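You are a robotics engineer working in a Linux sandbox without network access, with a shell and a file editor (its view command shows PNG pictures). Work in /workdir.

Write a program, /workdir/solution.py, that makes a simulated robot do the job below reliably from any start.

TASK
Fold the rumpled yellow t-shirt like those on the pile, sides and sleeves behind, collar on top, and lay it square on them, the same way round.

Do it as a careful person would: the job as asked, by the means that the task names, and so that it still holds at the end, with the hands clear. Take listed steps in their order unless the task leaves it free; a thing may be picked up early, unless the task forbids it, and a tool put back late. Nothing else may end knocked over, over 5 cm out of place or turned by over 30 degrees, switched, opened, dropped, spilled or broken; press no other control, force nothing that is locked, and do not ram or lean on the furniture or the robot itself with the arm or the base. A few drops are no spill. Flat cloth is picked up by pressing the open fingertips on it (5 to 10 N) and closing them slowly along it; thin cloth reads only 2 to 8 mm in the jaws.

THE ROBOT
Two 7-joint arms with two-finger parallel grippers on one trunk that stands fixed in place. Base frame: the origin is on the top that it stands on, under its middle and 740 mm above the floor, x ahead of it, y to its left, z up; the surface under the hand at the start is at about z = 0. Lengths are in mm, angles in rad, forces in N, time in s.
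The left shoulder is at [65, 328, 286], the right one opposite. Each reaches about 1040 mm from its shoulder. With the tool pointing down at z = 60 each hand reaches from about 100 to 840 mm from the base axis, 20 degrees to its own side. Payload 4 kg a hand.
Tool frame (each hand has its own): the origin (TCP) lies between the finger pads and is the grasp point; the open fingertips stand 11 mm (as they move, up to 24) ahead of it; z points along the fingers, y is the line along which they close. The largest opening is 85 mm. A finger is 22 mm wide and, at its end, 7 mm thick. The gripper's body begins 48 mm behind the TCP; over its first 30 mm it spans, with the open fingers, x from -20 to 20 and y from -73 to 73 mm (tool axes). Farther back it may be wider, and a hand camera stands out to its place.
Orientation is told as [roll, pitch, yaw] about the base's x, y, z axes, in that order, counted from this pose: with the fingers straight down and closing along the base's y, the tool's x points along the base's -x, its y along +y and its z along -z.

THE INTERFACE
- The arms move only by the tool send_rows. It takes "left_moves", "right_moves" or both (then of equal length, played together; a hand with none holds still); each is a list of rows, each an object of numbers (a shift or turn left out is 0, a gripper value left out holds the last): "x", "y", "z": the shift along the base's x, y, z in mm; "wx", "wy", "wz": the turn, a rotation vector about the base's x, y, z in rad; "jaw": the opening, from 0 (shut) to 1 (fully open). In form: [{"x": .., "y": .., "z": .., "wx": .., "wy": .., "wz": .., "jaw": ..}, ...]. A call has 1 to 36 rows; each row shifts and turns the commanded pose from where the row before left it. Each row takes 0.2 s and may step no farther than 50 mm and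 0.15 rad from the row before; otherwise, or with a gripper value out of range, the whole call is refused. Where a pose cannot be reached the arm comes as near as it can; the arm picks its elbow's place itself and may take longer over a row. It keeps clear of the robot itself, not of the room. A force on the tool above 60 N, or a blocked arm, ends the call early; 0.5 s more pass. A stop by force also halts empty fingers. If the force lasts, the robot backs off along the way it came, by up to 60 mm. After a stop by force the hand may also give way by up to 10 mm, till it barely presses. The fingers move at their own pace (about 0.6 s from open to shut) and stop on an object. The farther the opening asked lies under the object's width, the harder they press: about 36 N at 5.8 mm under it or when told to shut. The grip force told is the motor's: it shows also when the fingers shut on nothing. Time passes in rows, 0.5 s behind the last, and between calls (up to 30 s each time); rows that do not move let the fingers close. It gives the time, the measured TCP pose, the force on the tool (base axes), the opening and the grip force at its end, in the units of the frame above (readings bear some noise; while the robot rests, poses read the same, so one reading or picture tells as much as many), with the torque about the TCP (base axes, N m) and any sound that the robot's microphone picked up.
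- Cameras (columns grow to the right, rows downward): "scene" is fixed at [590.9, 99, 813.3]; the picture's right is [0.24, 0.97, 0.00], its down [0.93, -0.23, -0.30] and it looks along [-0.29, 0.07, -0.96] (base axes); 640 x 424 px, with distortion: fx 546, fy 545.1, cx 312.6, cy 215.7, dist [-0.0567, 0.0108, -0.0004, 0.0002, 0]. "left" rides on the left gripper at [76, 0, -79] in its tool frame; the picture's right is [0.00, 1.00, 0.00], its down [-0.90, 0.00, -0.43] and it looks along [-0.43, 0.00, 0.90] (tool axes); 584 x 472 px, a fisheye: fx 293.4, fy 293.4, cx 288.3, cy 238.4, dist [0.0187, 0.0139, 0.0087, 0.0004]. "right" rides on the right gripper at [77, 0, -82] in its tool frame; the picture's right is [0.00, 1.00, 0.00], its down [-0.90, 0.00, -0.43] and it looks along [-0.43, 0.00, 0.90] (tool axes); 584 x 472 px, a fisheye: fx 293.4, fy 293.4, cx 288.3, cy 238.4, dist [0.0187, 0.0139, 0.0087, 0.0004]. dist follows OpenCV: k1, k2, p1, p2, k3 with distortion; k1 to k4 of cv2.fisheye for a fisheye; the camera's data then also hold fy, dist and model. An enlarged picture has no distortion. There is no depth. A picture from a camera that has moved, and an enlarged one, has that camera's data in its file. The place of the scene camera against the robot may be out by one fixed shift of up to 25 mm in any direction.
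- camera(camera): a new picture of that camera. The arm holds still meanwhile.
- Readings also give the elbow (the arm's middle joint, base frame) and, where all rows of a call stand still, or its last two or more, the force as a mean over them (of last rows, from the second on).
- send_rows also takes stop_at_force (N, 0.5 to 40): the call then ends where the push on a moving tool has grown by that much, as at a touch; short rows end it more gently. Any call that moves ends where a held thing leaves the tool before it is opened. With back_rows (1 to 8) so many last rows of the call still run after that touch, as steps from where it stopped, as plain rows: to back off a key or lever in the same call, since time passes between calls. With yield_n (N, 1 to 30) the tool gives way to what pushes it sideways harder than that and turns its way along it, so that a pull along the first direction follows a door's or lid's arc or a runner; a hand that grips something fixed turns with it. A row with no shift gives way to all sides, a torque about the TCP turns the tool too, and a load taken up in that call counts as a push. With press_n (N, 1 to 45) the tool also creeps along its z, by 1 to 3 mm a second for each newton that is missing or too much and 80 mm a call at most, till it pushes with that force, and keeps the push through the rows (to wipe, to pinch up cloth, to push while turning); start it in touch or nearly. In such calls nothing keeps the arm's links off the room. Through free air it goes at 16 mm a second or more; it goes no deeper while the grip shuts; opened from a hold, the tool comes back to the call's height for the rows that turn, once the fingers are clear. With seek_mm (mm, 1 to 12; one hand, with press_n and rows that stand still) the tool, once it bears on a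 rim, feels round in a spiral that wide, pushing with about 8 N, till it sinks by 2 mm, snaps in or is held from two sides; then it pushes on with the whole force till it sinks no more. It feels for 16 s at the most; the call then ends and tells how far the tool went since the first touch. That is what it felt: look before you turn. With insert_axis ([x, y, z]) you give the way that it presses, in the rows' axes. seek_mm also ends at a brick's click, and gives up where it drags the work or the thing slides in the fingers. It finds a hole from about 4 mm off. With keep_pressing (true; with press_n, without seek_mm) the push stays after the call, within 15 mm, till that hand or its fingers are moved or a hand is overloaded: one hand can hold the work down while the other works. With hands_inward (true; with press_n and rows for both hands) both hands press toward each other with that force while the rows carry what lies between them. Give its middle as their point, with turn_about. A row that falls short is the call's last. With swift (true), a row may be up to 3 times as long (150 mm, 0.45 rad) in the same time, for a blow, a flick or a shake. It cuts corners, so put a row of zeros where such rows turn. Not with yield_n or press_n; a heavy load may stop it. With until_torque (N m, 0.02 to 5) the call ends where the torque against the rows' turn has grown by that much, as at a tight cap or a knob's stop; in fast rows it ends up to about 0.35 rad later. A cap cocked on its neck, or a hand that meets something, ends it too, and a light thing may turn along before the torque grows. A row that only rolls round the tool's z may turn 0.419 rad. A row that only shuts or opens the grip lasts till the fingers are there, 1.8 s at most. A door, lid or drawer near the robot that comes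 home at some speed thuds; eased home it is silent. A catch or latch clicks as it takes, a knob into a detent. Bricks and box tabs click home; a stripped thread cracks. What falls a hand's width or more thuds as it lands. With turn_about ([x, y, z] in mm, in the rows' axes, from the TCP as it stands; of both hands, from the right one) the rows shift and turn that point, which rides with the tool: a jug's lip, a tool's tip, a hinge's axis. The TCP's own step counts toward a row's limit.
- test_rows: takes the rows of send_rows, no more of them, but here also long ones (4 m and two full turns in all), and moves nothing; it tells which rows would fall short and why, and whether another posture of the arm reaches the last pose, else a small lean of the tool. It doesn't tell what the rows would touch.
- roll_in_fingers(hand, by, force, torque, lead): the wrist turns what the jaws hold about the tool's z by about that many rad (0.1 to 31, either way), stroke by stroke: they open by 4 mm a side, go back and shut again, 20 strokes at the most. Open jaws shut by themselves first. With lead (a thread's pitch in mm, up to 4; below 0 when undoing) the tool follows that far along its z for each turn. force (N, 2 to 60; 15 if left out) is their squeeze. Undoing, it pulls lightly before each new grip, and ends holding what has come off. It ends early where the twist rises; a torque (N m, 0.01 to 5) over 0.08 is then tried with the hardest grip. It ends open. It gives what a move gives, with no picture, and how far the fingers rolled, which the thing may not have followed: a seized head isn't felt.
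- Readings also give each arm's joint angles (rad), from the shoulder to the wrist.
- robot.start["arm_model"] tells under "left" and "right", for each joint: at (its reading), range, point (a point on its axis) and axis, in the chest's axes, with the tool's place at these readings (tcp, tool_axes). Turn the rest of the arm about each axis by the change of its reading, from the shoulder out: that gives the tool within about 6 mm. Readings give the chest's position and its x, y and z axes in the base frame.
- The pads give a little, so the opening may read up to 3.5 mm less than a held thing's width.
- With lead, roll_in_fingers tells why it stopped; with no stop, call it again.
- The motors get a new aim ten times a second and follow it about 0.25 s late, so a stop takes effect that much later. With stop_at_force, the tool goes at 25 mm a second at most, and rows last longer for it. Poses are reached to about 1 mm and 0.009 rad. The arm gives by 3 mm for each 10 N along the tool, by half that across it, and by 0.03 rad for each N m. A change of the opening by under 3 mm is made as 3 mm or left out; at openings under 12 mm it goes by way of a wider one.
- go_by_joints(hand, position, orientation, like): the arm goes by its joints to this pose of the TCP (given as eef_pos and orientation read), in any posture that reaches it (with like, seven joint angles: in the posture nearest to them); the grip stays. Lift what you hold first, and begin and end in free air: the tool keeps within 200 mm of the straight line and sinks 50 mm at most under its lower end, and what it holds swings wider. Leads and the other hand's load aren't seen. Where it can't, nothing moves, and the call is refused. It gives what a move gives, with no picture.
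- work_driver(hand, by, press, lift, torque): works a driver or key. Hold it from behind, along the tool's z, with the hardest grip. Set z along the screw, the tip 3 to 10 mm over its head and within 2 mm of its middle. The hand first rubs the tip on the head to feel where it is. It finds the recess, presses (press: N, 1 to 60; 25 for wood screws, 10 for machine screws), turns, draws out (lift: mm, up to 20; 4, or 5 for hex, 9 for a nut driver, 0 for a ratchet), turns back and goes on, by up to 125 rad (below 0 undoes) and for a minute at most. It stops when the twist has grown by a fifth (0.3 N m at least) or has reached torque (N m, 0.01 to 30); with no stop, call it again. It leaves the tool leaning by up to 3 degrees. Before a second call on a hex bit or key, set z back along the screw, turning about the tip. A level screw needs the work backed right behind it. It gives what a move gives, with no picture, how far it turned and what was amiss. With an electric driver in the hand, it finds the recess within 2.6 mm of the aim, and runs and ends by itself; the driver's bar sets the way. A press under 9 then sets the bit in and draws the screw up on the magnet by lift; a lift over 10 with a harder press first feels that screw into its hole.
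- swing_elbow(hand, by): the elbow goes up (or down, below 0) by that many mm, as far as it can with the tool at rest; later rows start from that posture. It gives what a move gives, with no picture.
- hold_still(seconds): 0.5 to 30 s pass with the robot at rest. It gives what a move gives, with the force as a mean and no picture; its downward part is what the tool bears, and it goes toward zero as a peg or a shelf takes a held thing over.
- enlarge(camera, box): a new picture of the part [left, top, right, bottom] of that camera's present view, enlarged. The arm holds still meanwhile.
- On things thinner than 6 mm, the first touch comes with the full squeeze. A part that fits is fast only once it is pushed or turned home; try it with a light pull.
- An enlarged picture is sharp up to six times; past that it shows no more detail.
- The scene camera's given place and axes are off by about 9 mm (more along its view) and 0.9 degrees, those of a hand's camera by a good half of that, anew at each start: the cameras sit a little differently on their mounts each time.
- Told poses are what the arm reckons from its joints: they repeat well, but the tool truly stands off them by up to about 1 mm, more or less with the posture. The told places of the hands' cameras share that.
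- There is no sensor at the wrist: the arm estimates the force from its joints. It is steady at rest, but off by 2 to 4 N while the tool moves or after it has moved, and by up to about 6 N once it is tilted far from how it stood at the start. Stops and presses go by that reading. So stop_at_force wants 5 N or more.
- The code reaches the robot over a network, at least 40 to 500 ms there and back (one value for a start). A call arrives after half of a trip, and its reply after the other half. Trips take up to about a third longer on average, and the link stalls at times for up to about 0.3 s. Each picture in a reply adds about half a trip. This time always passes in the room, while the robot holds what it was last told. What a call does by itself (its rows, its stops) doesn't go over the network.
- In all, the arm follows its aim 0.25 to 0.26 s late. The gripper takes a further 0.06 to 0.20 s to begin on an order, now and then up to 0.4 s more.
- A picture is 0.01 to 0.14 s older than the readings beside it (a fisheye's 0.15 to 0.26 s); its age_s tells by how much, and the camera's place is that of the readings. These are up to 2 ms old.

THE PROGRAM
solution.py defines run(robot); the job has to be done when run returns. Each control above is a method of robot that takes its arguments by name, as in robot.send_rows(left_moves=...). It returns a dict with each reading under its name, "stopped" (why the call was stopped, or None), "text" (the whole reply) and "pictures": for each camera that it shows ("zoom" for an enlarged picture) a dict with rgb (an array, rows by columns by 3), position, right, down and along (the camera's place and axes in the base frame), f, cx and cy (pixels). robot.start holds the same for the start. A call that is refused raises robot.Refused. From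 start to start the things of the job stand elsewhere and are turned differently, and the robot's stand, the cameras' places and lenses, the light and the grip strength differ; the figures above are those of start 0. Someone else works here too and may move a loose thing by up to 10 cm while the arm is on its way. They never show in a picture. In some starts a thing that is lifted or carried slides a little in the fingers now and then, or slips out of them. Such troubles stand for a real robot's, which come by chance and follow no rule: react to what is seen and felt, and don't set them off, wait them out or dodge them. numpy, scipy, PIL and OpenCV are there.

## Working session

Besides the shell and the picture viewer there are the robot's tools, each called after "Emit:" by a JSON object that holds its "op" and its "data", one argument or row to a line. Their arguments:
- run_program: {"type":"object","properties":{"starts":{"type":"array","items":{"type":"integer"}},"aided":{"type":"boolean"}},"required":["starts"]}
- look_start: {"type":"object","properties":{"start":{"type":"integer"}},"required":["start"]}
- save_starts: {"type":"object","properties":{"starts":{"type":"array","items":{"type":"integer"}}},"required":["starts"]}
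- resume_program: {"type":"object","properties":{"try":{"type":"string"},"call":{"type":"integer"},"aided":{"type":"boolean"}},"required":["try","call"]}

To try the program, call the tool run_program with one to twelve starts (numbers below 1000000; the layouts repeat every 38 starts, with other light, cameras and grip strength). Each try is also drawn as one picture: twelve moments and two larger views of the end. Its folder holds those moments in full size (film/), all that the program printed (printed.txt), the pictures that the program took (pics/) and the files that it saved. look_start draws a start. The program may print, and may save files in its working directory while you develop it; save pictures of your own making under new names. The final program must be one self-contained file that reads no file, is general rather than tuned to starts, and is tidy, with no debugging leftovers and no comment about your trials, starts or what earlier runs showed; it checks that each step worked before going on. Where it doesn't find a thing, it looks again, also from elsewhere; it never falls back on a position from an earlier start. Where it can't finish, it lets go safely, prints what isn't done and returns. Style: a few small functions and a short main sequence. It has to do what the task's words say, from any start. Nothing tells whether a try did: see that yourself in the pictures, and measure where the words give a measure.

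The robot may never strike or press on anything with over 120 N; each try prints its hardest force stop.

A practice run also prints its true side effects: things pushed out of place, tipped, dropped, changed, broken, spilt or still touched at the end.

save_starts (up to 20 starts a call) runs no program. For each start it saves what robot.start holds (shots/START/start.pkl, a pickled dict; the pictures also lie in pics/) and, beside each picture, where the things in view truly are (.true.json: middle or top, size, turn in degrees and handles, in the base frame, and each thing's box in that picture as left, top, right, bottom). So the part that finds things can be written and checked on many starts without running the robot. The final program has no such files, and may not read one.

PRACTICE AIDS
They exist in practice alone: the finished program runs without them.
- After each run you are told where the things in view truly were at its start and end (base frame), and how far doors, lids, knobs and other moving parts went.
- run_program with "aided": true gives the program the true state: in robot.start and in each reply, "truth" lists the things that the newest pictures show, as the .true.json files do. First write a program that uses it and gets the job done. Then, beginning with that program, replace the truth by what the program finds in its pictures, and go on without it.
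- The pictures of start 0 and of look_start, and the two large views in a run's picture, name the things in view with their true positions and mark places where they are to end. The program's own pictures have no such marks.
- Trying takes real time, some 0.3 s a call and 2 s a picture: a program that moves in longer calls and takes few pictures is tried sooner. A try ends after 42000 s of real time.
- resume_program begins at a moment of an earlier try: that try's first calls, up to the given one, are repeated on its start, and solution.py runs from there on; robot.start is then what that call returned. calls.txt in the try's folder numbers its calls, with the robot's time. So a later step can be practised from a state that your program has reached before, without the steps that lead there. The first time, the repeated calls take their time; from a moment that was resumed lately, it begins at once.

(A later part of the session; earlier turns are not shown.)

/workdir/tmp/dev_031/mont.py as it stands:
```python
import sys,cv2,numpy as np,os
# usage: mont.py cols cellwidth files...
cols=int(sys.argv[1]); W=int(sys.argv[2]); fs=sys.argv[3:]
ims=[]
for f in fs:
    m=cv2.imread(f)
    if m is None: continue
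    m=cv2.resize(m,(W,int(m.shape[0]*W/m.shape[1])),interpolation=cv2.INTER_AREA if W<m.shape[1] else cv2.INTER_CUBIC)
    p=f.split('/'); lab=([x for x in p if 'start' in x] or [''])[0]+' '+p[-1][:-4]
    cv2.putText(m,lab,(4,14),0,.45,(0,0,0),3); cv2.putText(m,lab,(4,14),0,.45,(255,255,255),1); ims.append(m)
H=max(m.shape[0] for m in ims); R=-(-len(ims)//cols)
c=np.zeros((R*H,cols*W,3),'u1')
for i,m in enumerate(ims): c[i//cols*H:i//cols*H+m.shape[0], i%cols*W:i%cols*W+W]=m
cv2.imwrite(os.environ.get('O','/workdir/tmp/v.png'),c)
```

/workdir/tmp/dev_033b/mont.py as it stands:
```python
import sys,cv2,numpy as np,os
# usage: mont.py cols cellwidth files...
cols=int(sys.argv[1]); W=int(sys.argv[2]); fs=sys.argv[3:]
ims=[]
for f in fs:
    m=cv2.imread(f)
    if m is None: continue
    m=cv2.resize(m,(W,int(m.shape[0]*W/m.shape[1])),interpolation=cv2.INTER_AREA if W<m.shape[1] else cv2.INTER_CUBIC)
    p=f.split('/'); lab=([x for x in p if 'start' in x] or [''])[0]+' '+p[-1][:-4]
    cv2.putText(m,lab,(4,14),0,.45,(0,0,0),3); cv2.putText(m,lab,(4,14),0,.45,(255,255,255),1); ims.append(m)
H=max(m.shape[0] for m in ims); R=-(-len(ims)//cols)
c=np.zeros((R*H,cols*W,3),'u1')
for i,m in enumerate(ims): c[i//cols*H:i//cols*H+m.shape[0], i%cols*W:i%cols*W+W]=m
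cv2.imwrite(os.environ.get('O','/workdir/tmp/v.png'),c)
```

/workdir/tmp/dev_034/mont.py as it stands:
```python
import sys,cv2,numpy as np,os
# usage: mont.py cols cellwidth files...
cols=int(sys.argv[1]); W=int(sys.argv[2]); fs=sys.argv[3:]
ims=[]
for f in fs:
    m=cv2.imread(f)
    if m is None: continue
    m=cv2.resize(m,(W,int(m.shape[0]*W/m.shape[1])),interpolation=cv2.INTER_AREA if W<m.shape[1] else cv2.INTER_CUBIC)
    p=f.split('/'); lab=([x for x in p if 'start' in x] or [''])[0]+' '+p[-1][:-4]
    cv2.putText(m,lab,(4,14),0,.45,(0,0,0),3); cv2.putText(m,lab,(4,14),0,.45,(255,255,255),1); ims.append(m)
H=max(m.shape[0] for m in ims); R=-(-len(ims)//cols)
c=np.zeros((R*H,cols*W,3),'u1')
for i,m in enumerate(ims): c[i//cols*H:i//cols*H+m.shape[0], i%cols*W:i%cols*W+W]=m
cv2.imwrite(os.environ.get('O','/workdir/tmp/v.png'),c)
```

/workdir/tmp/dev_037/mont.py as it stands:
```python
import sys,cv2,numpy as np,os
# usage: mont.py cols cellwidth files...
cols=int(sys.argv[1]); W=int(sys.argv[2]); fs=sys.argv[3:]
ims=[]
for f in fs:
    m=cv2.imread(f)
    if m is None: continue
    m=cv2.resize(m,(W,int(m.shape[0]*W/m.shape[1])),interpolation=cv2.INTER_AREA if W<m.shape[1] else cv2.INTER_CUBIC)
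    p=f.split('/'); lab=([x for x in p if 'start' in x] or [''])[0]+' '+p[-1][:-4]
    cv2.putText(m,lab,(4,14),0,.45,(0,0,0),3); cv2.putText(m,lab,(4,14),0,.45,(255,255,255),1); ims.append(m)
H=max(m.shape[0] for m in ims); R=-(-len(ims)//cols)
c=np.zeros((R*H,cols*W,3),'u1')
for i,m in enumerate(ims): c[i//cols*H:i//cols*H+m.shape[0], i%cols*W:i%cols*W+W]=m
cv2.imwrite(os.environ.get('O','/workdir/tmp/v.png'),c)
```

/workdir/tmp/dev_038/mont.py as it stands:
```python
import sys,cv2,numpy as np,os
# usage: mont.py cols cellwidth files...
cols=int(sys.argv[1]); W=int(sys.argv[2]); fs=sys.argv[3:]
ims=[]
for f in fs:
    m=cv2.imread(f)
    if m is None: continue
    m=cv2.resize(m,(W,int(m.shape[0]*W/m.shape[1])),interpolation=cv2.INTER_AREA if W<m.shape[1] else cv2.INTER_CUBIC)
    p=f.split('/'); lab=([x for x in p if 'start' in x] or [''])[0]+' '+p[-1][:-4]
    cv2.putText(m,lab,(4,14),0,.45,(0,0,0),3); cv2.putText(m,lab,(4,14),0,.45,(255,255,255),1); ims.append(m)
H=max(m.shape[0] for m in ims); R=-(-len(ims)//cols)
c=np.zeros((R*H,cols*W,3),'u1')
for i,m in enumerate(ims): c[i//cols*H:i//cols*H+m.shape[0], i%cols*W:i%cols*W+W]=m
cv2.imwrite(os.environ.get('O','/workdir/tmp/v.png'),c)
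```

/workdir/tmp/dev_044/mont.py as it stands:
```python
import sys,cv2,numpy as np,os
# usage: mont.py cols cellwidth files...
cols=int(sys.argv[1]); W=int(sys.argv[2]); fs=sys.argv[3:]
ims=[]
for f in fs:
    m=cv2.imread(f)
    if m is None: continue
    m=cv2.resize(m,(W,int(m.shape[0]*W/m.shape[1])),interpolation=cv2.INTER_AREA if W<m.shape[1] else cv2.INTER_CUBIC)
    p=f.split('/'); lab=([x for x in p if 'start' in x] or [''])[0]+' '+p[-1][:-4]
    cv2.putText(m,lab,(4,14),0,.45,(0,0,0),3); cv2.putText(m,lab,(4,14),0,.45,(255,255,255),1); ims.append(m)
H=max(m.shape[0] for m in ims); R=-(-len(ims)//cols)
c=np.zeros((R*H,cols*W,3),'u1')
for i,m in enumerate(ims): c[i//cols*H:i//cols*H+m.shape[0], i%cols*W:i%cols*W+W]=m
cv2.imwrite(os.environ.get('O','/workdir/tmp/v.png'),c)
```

View /workdir/tmp/v.png

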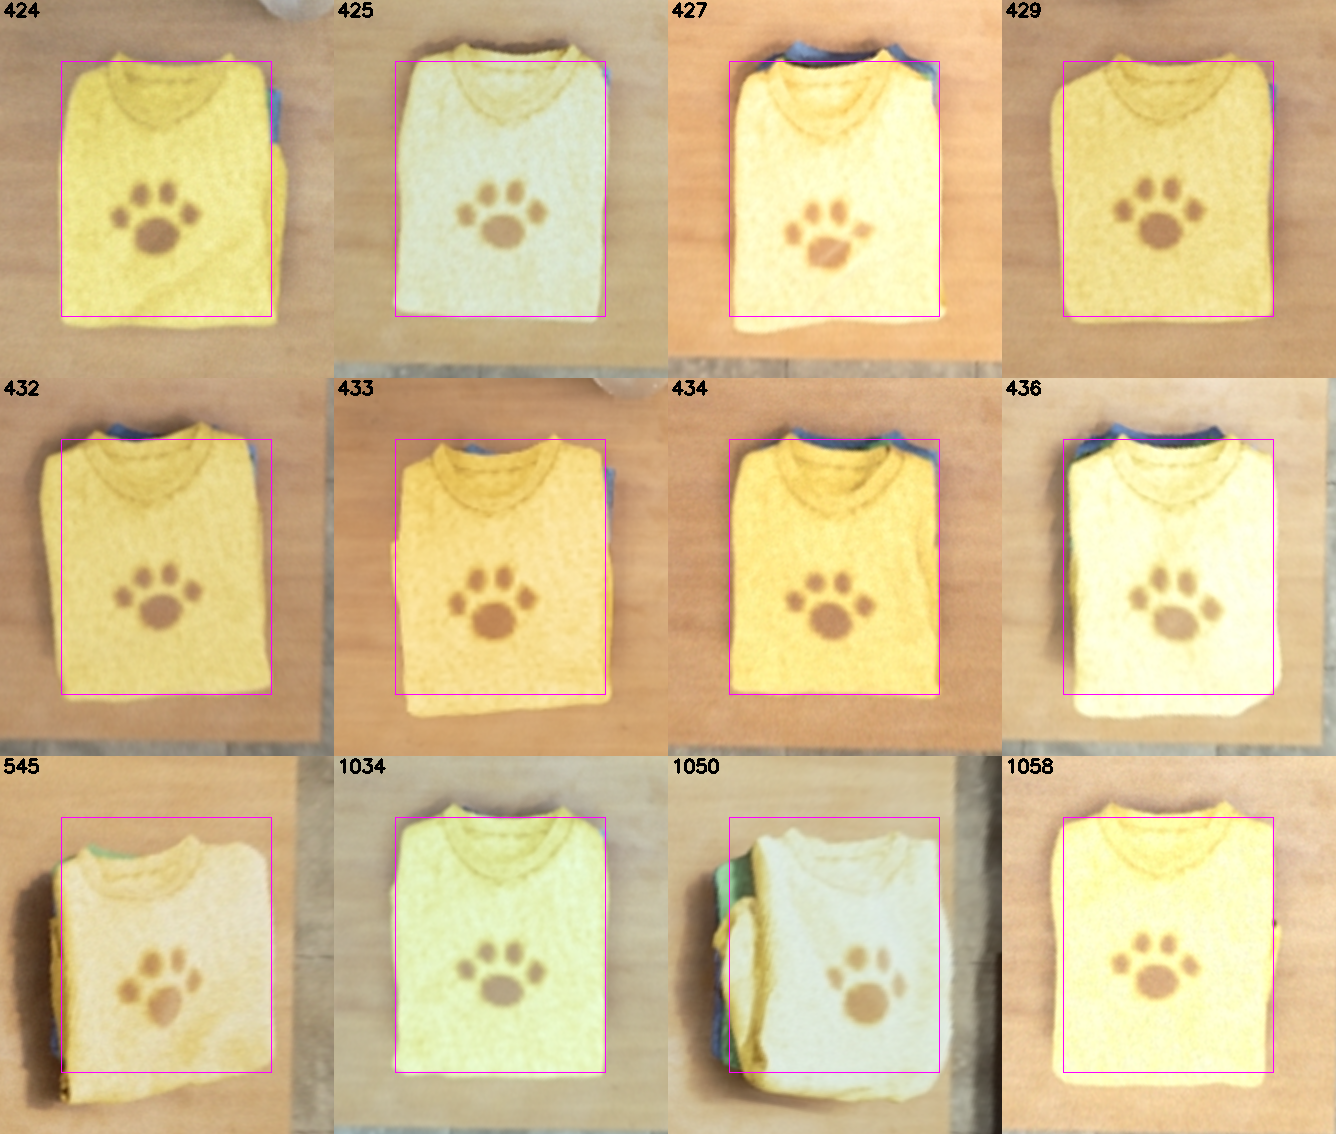

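```bash
cd /workdir; for d in runs/043_start{431,469,507,428,430,440,446,449,480,518} runs/037_start{89,317}; do echo $d; grep -E "^(pile|flat|half|carry|end)" $d/log.txt | cut -c1-170 | awk '!/^pile/ || !s++' | head -5; done; python3 dev/mont.py 3 520 runs/043_start{431,469,507,428,440,480}/z_side1.png
```

```text
runs/043_start431
pile [879.57, -190.35] 186.0 225.61 36.0 92.54
flat [618.22, 114.7, -151.59] [-157.29, 157.22] [0.97, 421.27] 434.28
half [621.69, 120.92, -150.77] [[36.0, -58.25], [41.63, 58.25]] [[368.12, -58.25], [368.12, 58.25]] 0.0
carry -0.02 226.15 178.42
end [-84.8, 97.47] [-125.22, 98.62] loose 5.02 fill 0.89
runs/043_start469
pile [880.59, -189.27] 184.26 223.23 36.0 92.39
flat [617.52, 104.17, -150.77] [-153.94, 152.57] [-0.0, 417.38] 428.88
half [623.69, 110.95, -149.62] [[39.37, -58.42], [53.57, 58.42]] [[371.78, -58.42], [371.78, 58.42]] 0.0
carry 0.03 221.22 182.06
end [-78.49, 107.71] [-112.08, 98.56] loose 4.98 fill 0.89
runs/043_start507
pile [878.49, -189.53] 184.09 224.05 36.0 92.54
flat [614.01, 105.52, -149.9] [-156.98, 155.44] [1.77, 413.89] 427.46
half [619.71, 116.23, -148.4] [[36.0, -58.14], [48.33, 58.14]] [[366.46, -58.14], [366.46, 58.14]] 0.0
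carry 0.01 222.22 181.4
end [-81.6, 103.74] [-123.65, 98.51] loose 4.63 fill 0.89
runs/043_start428
pile [824.45, 274.58] 184.68 223.34 40.0 136.79
flat [209.13, 37.07, -17.47] [-160.31, 159.84] [0.65, 426.59] 440.17
half [201.4, 33.98, -15.88] [[36.0, -58.5], [45.15, 58.5]] [[379.45, -58.5], [379.45, 58.5]] 0.0
carry -0.03 228.74 185.52
end [-85.22, 99.4] [-128.78, 110.16] loose 10.2 fill 0.84
runs/043_start430
pile [821.92, 202.31] 187.93 223.99 40.0 135.86
flat [197.34, 31.14, -16.64] [-155.35, 156.03] [0.26, 418.84] 438.28
half [199.48, 33.82, -17.15] [[40.46, -59.23], [38.18, 59.23]] [[364.1, -59.23], [364.1, 59.23]] 0.0
carry 0.08 220.45 189.43
end [-88.17, 108.92] [-117.48, 110.83] loose 8.62 fill 0.89
runs/043_start440
pile [750.5, 272.5] 185.61 220.13 40.0 135.0
flat [205.42, 39.8, -18.28] [-158.89, 157.78] [1.15, 415.74] 428.68
half [194.19, 33.57, -16.99] [[35.35, -57.82], [42.76, 57.82]] [[369.83, -57.82], [369.83, 57.82]] 0.0
carry -0.02 221.16 184.77
end [-78.38, 101.37] [-110.49, 113.43] loose 3.34 fill 0.92
runs/043_start446
pile [256.22, 432.86] 186.25 224.75 40.0 -133.26
flat [217.43, -22.46, 18.44] [-159.74, 159.57] [0.02, 422.37] 435.6
half [212.77, -27.33, 18.56] [[38.17, -58.93], [36.0, 58.93]] [[362.88, -58.93], [362.88, 58.93]] 0.0
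carry -0.07 233.77 188.97
end [-87.0, 98.65] [-119.49, 112.46] loose 6.69 fill 0.93
runs/043_start449
pile [587.0, 373.0] 184.0 222.0 40.0 180.0
flat [204.61, 22.58, -13.73] [-159.47, 155.87] [1.53, 419.48] 435.58
half [203.0, 26.61, -14.6] [[38.14, -56.61], [36.65, 56.61]] [[359.8, -56.61], [359.8, 56.61]] 0.0
carry 0.01 221.09 183.48
end [-79.3, 88.63] [-117.59, 111.09] loose 4.36 fill 0.94
runs/043_start480
pile [981.06, -189.07] 186.37 225.53 36.0 93.67
flat [626.78, 44.68, -137.83] [-157.97, 157.63] [1.91, 420.66] 432.68
half [633.38, 43.13, -139.13] [[39.12, -59.24], [43.09, 59.24]] [[361.92, -59.24], [361.92, 59.24]] 0.0
carry -0.03 226.17 179.55
end [-88.4, 92.98] [-119.35, 110.76] loose 7.26 fill 0.91
runs/043_start518
pile [983.37, -188.44] 187.7 227.3 36.0 93.27
flat [625.77, 54.79, -141.74] [-159.01, 159.4] [1.07, 422.6] 435.22
half [628.16, 60.17, -141.21] [[37.55, -60.13], [40.21, 60.13]] [[362.92, -60.13], [362.92, 60.13]] 0.0
carry 0.02 236.87 193.13
end [-95.46, 108.07] [-130.17, 110.52] loose 5.27 fill 0.91
runs/037_start89
pile [880.92, -188.3] 185.78 226.23 36.0 92.86
flat [623.27, 87.94, -151.51] [-158.23, 157.67] [1.33, 424.59] 440.56
half [625.04, 95.9, -149.96] [[35.7, -58.34], [41.43, 58.34]] [[375.43, -58.34], [375.43, 58.34]] 0.0
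carry 13.4 -0.05 229.29 183.26
end [-95.89, 92.07] [-118.63, 108.22] loose 6.35 fill 0.9
runs/037_start317
pile [878.07, -189.5] 187.21 225.37 36.0 91.19
flat [614.82, 96.03, -150.5] [-158.42, 156.23] [1.26, 417.45] 433.02
half [622.87, 103.22, -149.76] [[36.66, -59.14], [43.23, 59.14]] [[371.08, -59.14], [371.08, 59.14]] 0.0
carry 11.31 0.2 240.87 193.37
end [-111.15, 94.86] [-124.45, 110.09] loose 11.57 fill 0.83
```

View /workdir/tmp/v.png

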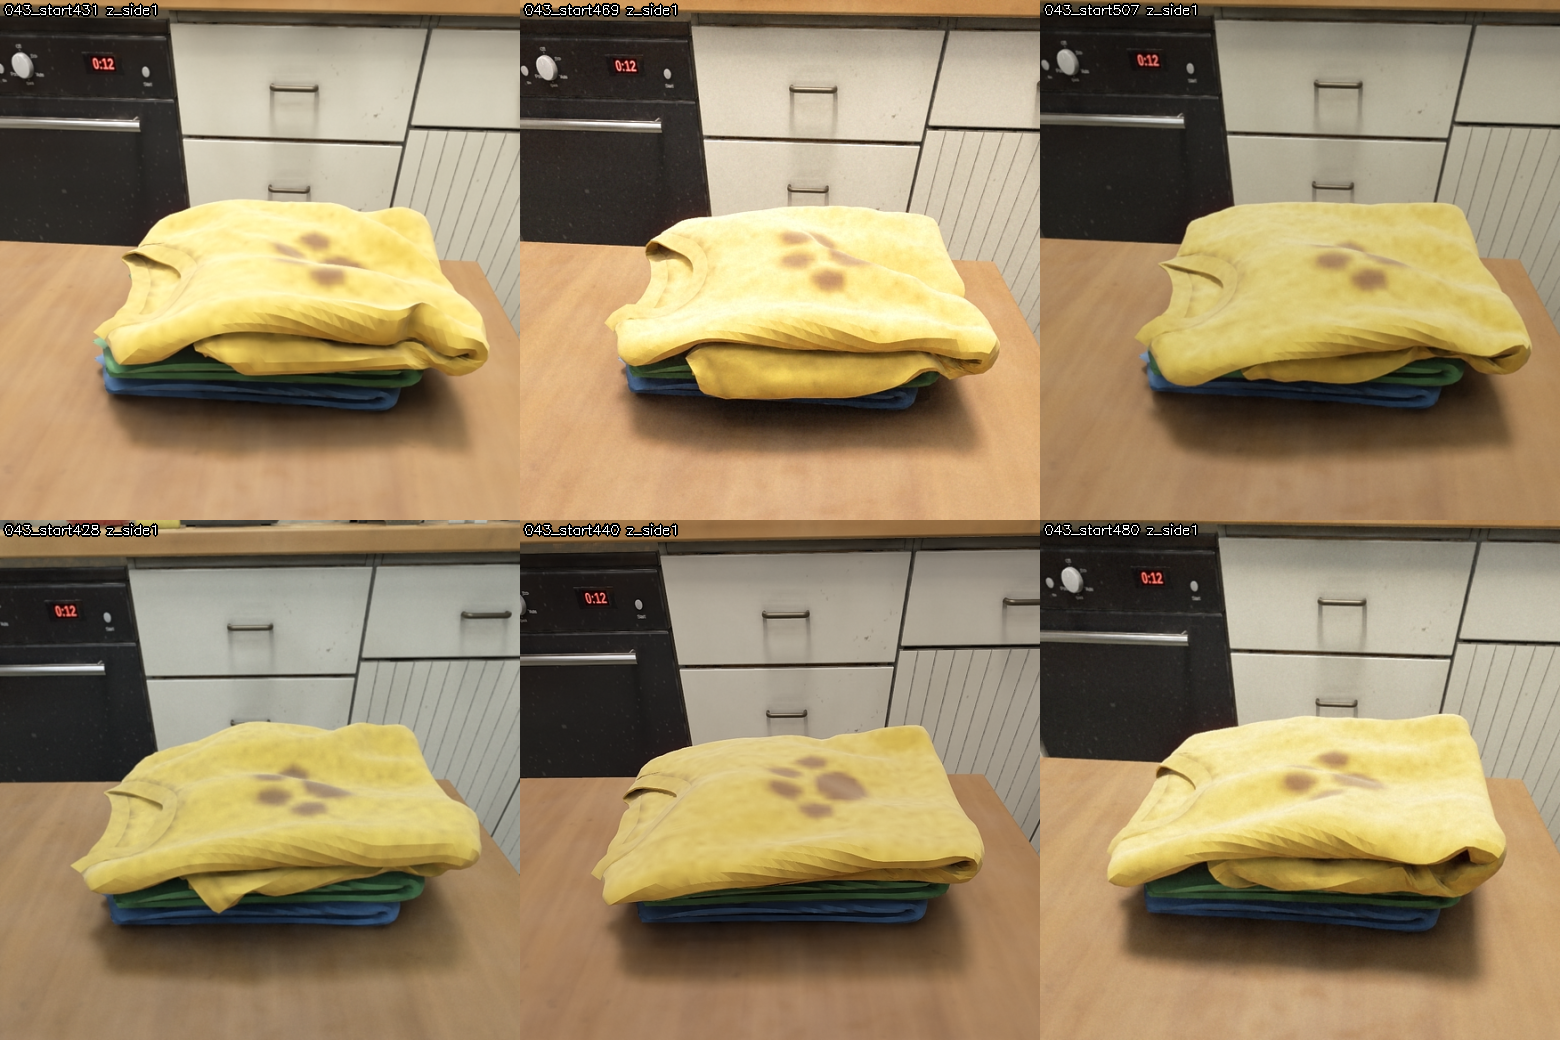

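```bash
cd /workdir; for s in 431 507 428 446; do grep -A7 "^carry" runs/043_start$s/log.txt | grep -E "pinch|follow|let_go" | cut -c1-170; done; cat dev/callno.py; grep -n -B1 -A12 "^half" runs/043_start507/log.txt | cut -c1-120; sed -n 95,108p runs/043_start507/calls.txt | cut -c1-120
```

```text
  pinch[3] t=279.3 r=1375 l:[396, 69, 31] F[-3, -1, 4] w43.3 q-0.9,1.7 r:[449, -30, 31] F[-2, 1, 3] w42.4 q-0.1,-2.3
  pinch[9] t=282.8 r=1450 l:[397, 69, 32] F[-1, 0, 8] w6.9 q-0.9,1.7 r:[449, -31, 33] F[-3, 1, 6] w7.6 q-0.1,-2.3
  follow[36] t=291.5 r=1634 l:[794, -233, 112] F[-2, 0, -1] w6.4 q1.3,-0.9 r:[912, -257, 115] F[-5, 1, 0] w6.9 q-1.0,0.3
  follow[3] t=292.8 r=1669 l:[796, -272, 72] F[-2, 1, 4] w6.4 q1.4,-1.1 r:[913, -302, 74] F[-4, 1, 3] w7.1 q-1.0,0.4
  let_go[5] t=296.1 r=1741 l:[798, -316, 72] F[-6, 2, 3] w28.4 q2.0,-1.7 r:[915, -347, 80] F[-3, 2, 0] w28.0 q-1.0,0.4
  pinch[3] t=301.6 r=1470 l:[391, 56, 32] F[0, -2, 6] w42.9 q0.2,2.7 r:[451, -42, 31] F[0, 1, 3] w42.9 q-0.1,-2.3
  pinch[9] t=306.2 r=1561 l:[391, 58, 33] F[-1, -2, 8] w7.2 q0.2,2.8 r:[451, -41, 33] F[0, 4, 7] w7.6 q-0.1,-2.3
  follow[36] t=315.7 r=1747 l:[792, -232, 112] F[1, 0, -1] w6.8 q1.3,-0.9 r:[913, -255, 115] F[-3, 2, 1] w6.5 q-1.0,0.3
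  follow[3] t=317.3 r=1783 l:[794, -270, 74] F[0, 3, 6] w6.8 q1.4,-1.0 r:[914, -300, 74] F[-4, 6, 3] w6.8 q-1.0,0.4
  let_go[4] t=320.5 r=1839 l:[794, -314, 71] F[-2, 2, 2] w28.1 q1.8,-1.5 r:[916, -345, 80] F[1, 4, 1] w28.5 q-1.0,0.4
  pinch[3] t=291.2 r=1442 l:[433, 20, 31] F[-3, -1, 3] w43.2 q-0.1,-2.5 r:[400, -95, 32] F[-1, 2, 5] w43.2 q-0.8,-1.2
  pinch[9] t=299.6 r=1635 l:[434, 20, 33] F[0, -2, 7] w7.2 q-0.1,-2.5 r:[400, -94, 33] F[1, 2, 9] w6.5 q-0.8,-1.2
  follow[36] t=308.4 r=1794 l:[878, 271, 122] F[-1, -3, -1] w6.8 q-0.1,-1.3 r:[809, 167, 114] F[1, 3, 1] w4.7 q-0.2,-2.2
  follow[3] t=309.8 r=1823 l:[908, 243, 82] F[-3, -4, 0] w6.8 q-0.1,-1.3 r:[838, 139, 76] F[-1, 4, 6] w4.7 q-0.3,-2.0
  let_go[4] t=313.5 r=1876 l:[939, 213, 86] F[-1, -2, 0] w28.1 q-0.0,-1.4 r:[870, 107, 79] F[2, 1, 0] w28.1 q-0.3,-1.9
  let_go[3] t=315.7 r=1890 l:[938, 227, 177] F[-3, -2, 0] w28.1 q-0.1,-1.3 r:[871, 90, 169] F[1, 2, 1] w28.1 q-0.3,-2.0
  pinch[3] t=463.7 r=2200 l:[402, 107, 31] F[0, 0, 3] w42.9 q-0.1,-2.6 r:[438, -15, 32] F[1, 1, 2] w42.9 q-0.1,-1.6
  pinch[9] t=467.2 r=2252 l:[404, 105, 33] F[2, 0, 8] w8.4 q-0.1,-2.6 r:[439, -14, 33] F[0, 2, 10] w8.7 q-0.1,-1.6
  follow[36] t=475.4 r=2367 l:[284, 547, 92] F[0, -2, -1] w7.2 q0.4,-1.3 r:[355, 431, 92] F[-4, 2, -2] w7.2 q-0.2,-1.8
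  follow[1] t=476.6 r=2388 l:[293, 557, 81] F[0, -4, 0] w7.2 q0.4,-1.3 r:[364, 440, 82] F[-3, 2, 0] w7.2 q-0.2,-1.8
  let_go[3] t=478.7 r=2421 l:[324, 590, 88] F[0, -1, 0] w27.9 q0.4,-1.3 r:[395, 470, 87] F[-3, 1, -2] w28.5 q-0.2,-1.7
import sys,re
for run in sys.argv[1:]:
    L=open(f'/workdir/runs/{run}/log.txt').read(); t=re.search(r'let_go\S* t=(\S+)',L[L.index('\nhalf'):]).group(1)
    print(run,t,[l[:60] for l in open(f'/workdir/runs/{run}/calls.txt') if t in l[:40]])
80-edges [[-56.0, 63.0], [-66.0, 86.0], [-80.0, 92.0], [-90.0, 92.0], [-93.0, 86.0], [-97.0, 83.0], [-102.0, 79.0]] [4.5
81:half [619.71, 116.23, -148.4] [[36.0, -58.14], [48.33, 58.14]] [[366.46, -58.14], [366.46, 58.14]] 0.0
82-track fold 2.11 left: [558.58, 146.87, 5.0, -0.76, 0.0, 0.0, 0.0] -> [277.15, -26.33, 26.0, -0.76, 0.34, 0.21, 0.0] r
83-  travel[36] t=249.3 r=1268 l:[574, 164, 129] F[-2, -2, 0] w47.1 q-1.0,3.0 r:[628, 53, 129] F[1, 2, 0] w47.1 q0.5,-1.
84-  travel[1] t=250.4 r=1269 l:[574, 164, 129] F[-2, -2, 0] w47.1 q-1.0,3.0 r:[628, 53, 129] F[0, 2, 0] w47.1 q0.5,-1.5
85-  pinch[3] t=251.8 r=1274 l:[575, 163, 29] F[0, -1, 2] w47.1 q-0.9,2.9 r:[629, 54, 30] F[0, 1, -1] w47.1 q0.5,-1.4
86-  pinch[16] t=255.9 r=1332 l:[560, 148, 30] F[1, 1, 6] w4.2 q-0.9,2.9 r:[611, 42, 28] F[2, 4, 6] w3.4 q0.5,-1.4
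87-  follow[12] t=259.3 r=1390 l:[268, -32, 44] F[-1, -1, 1] w3.4 q-0.8,1.7 r:[330, -130, 43] F[-1, 1, -1] w3.4 q-0.0,-1
88-  let_go[3] t=261.4 r=1422 l:[224, -58, 54] F[3, -2, -1] w27.7 q-0.8,1.6 r:[290, -155, 54] F[0, 3, -1] w28.5 q0.3,-1.
89-  let_go[2] t=262.8 r=1428 l:[225, -43, 144] F[0, 0, -1] w27.7 q-0.9,1.8 r:[290, -169, 144] F[1, 2, 0] w28.5 q0.8,-1.
90-  travel[34] t=270.6 r=1434 l:[390, 378, 400] F[-1, -1, -1] w85.1 q-0.6,0.1 r:[390, -382, 400] F[1, 2, -2] w85.1 q1.5
91-  travel[10] t=281.7 r=1441 l:[233, 198, 421] F[0, -1, -1] w85.1 q-0.2,0.1 r:[188, -276, 424] F[0, 3, 2] w85.1 q0.0,-
92-   TRUE fold_half name=yellow t-shirt centre=[356.0, -45.0, 14.0] corners=[[227.0, -21.0, 15.0], [309.0, -176.0, 3.0]
93-packet [440.21, 5.76, -148.4] [-0.48, -94.61] [224.1, 91.56] [[-93.0, -92.0, -93.0, -92.0, -92.0, -92.0, -94.0, -92.0
95 255.9 s send_rows
96 259.3 s send_rows
97 261.4 s send_rows
98 262.8 s send_rows
99 270.6 s send_rows
100 273.3 s go_by_joints
101 278.8 s go_by_joints
102 281.7 s send_rows
103 282.1 s camera
104 282.7 s camera
105 286.9 s send_rows
106 287.4 s camera
107 287.9 s camera
108 298.1 s send_rows
```

```bash
cd /workdir; cmp solution.py tmp/final_044.py && echo same; wc -l solution.py dev/p*.py; ls tries 2>/dev/null | tail -20; ls
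```

```text
same
  1217 solution.py
    54 dev/p0_debug.py
   172 dev/p1_vision.py
   323 dev/p2_motion.py
   173 dev/p3_look.py
   109 dev/p4_plan.py
   481 dev/p5_steps.py
  2529 total
dev
pics
runs
shots
solution.py
start0
tmp
```

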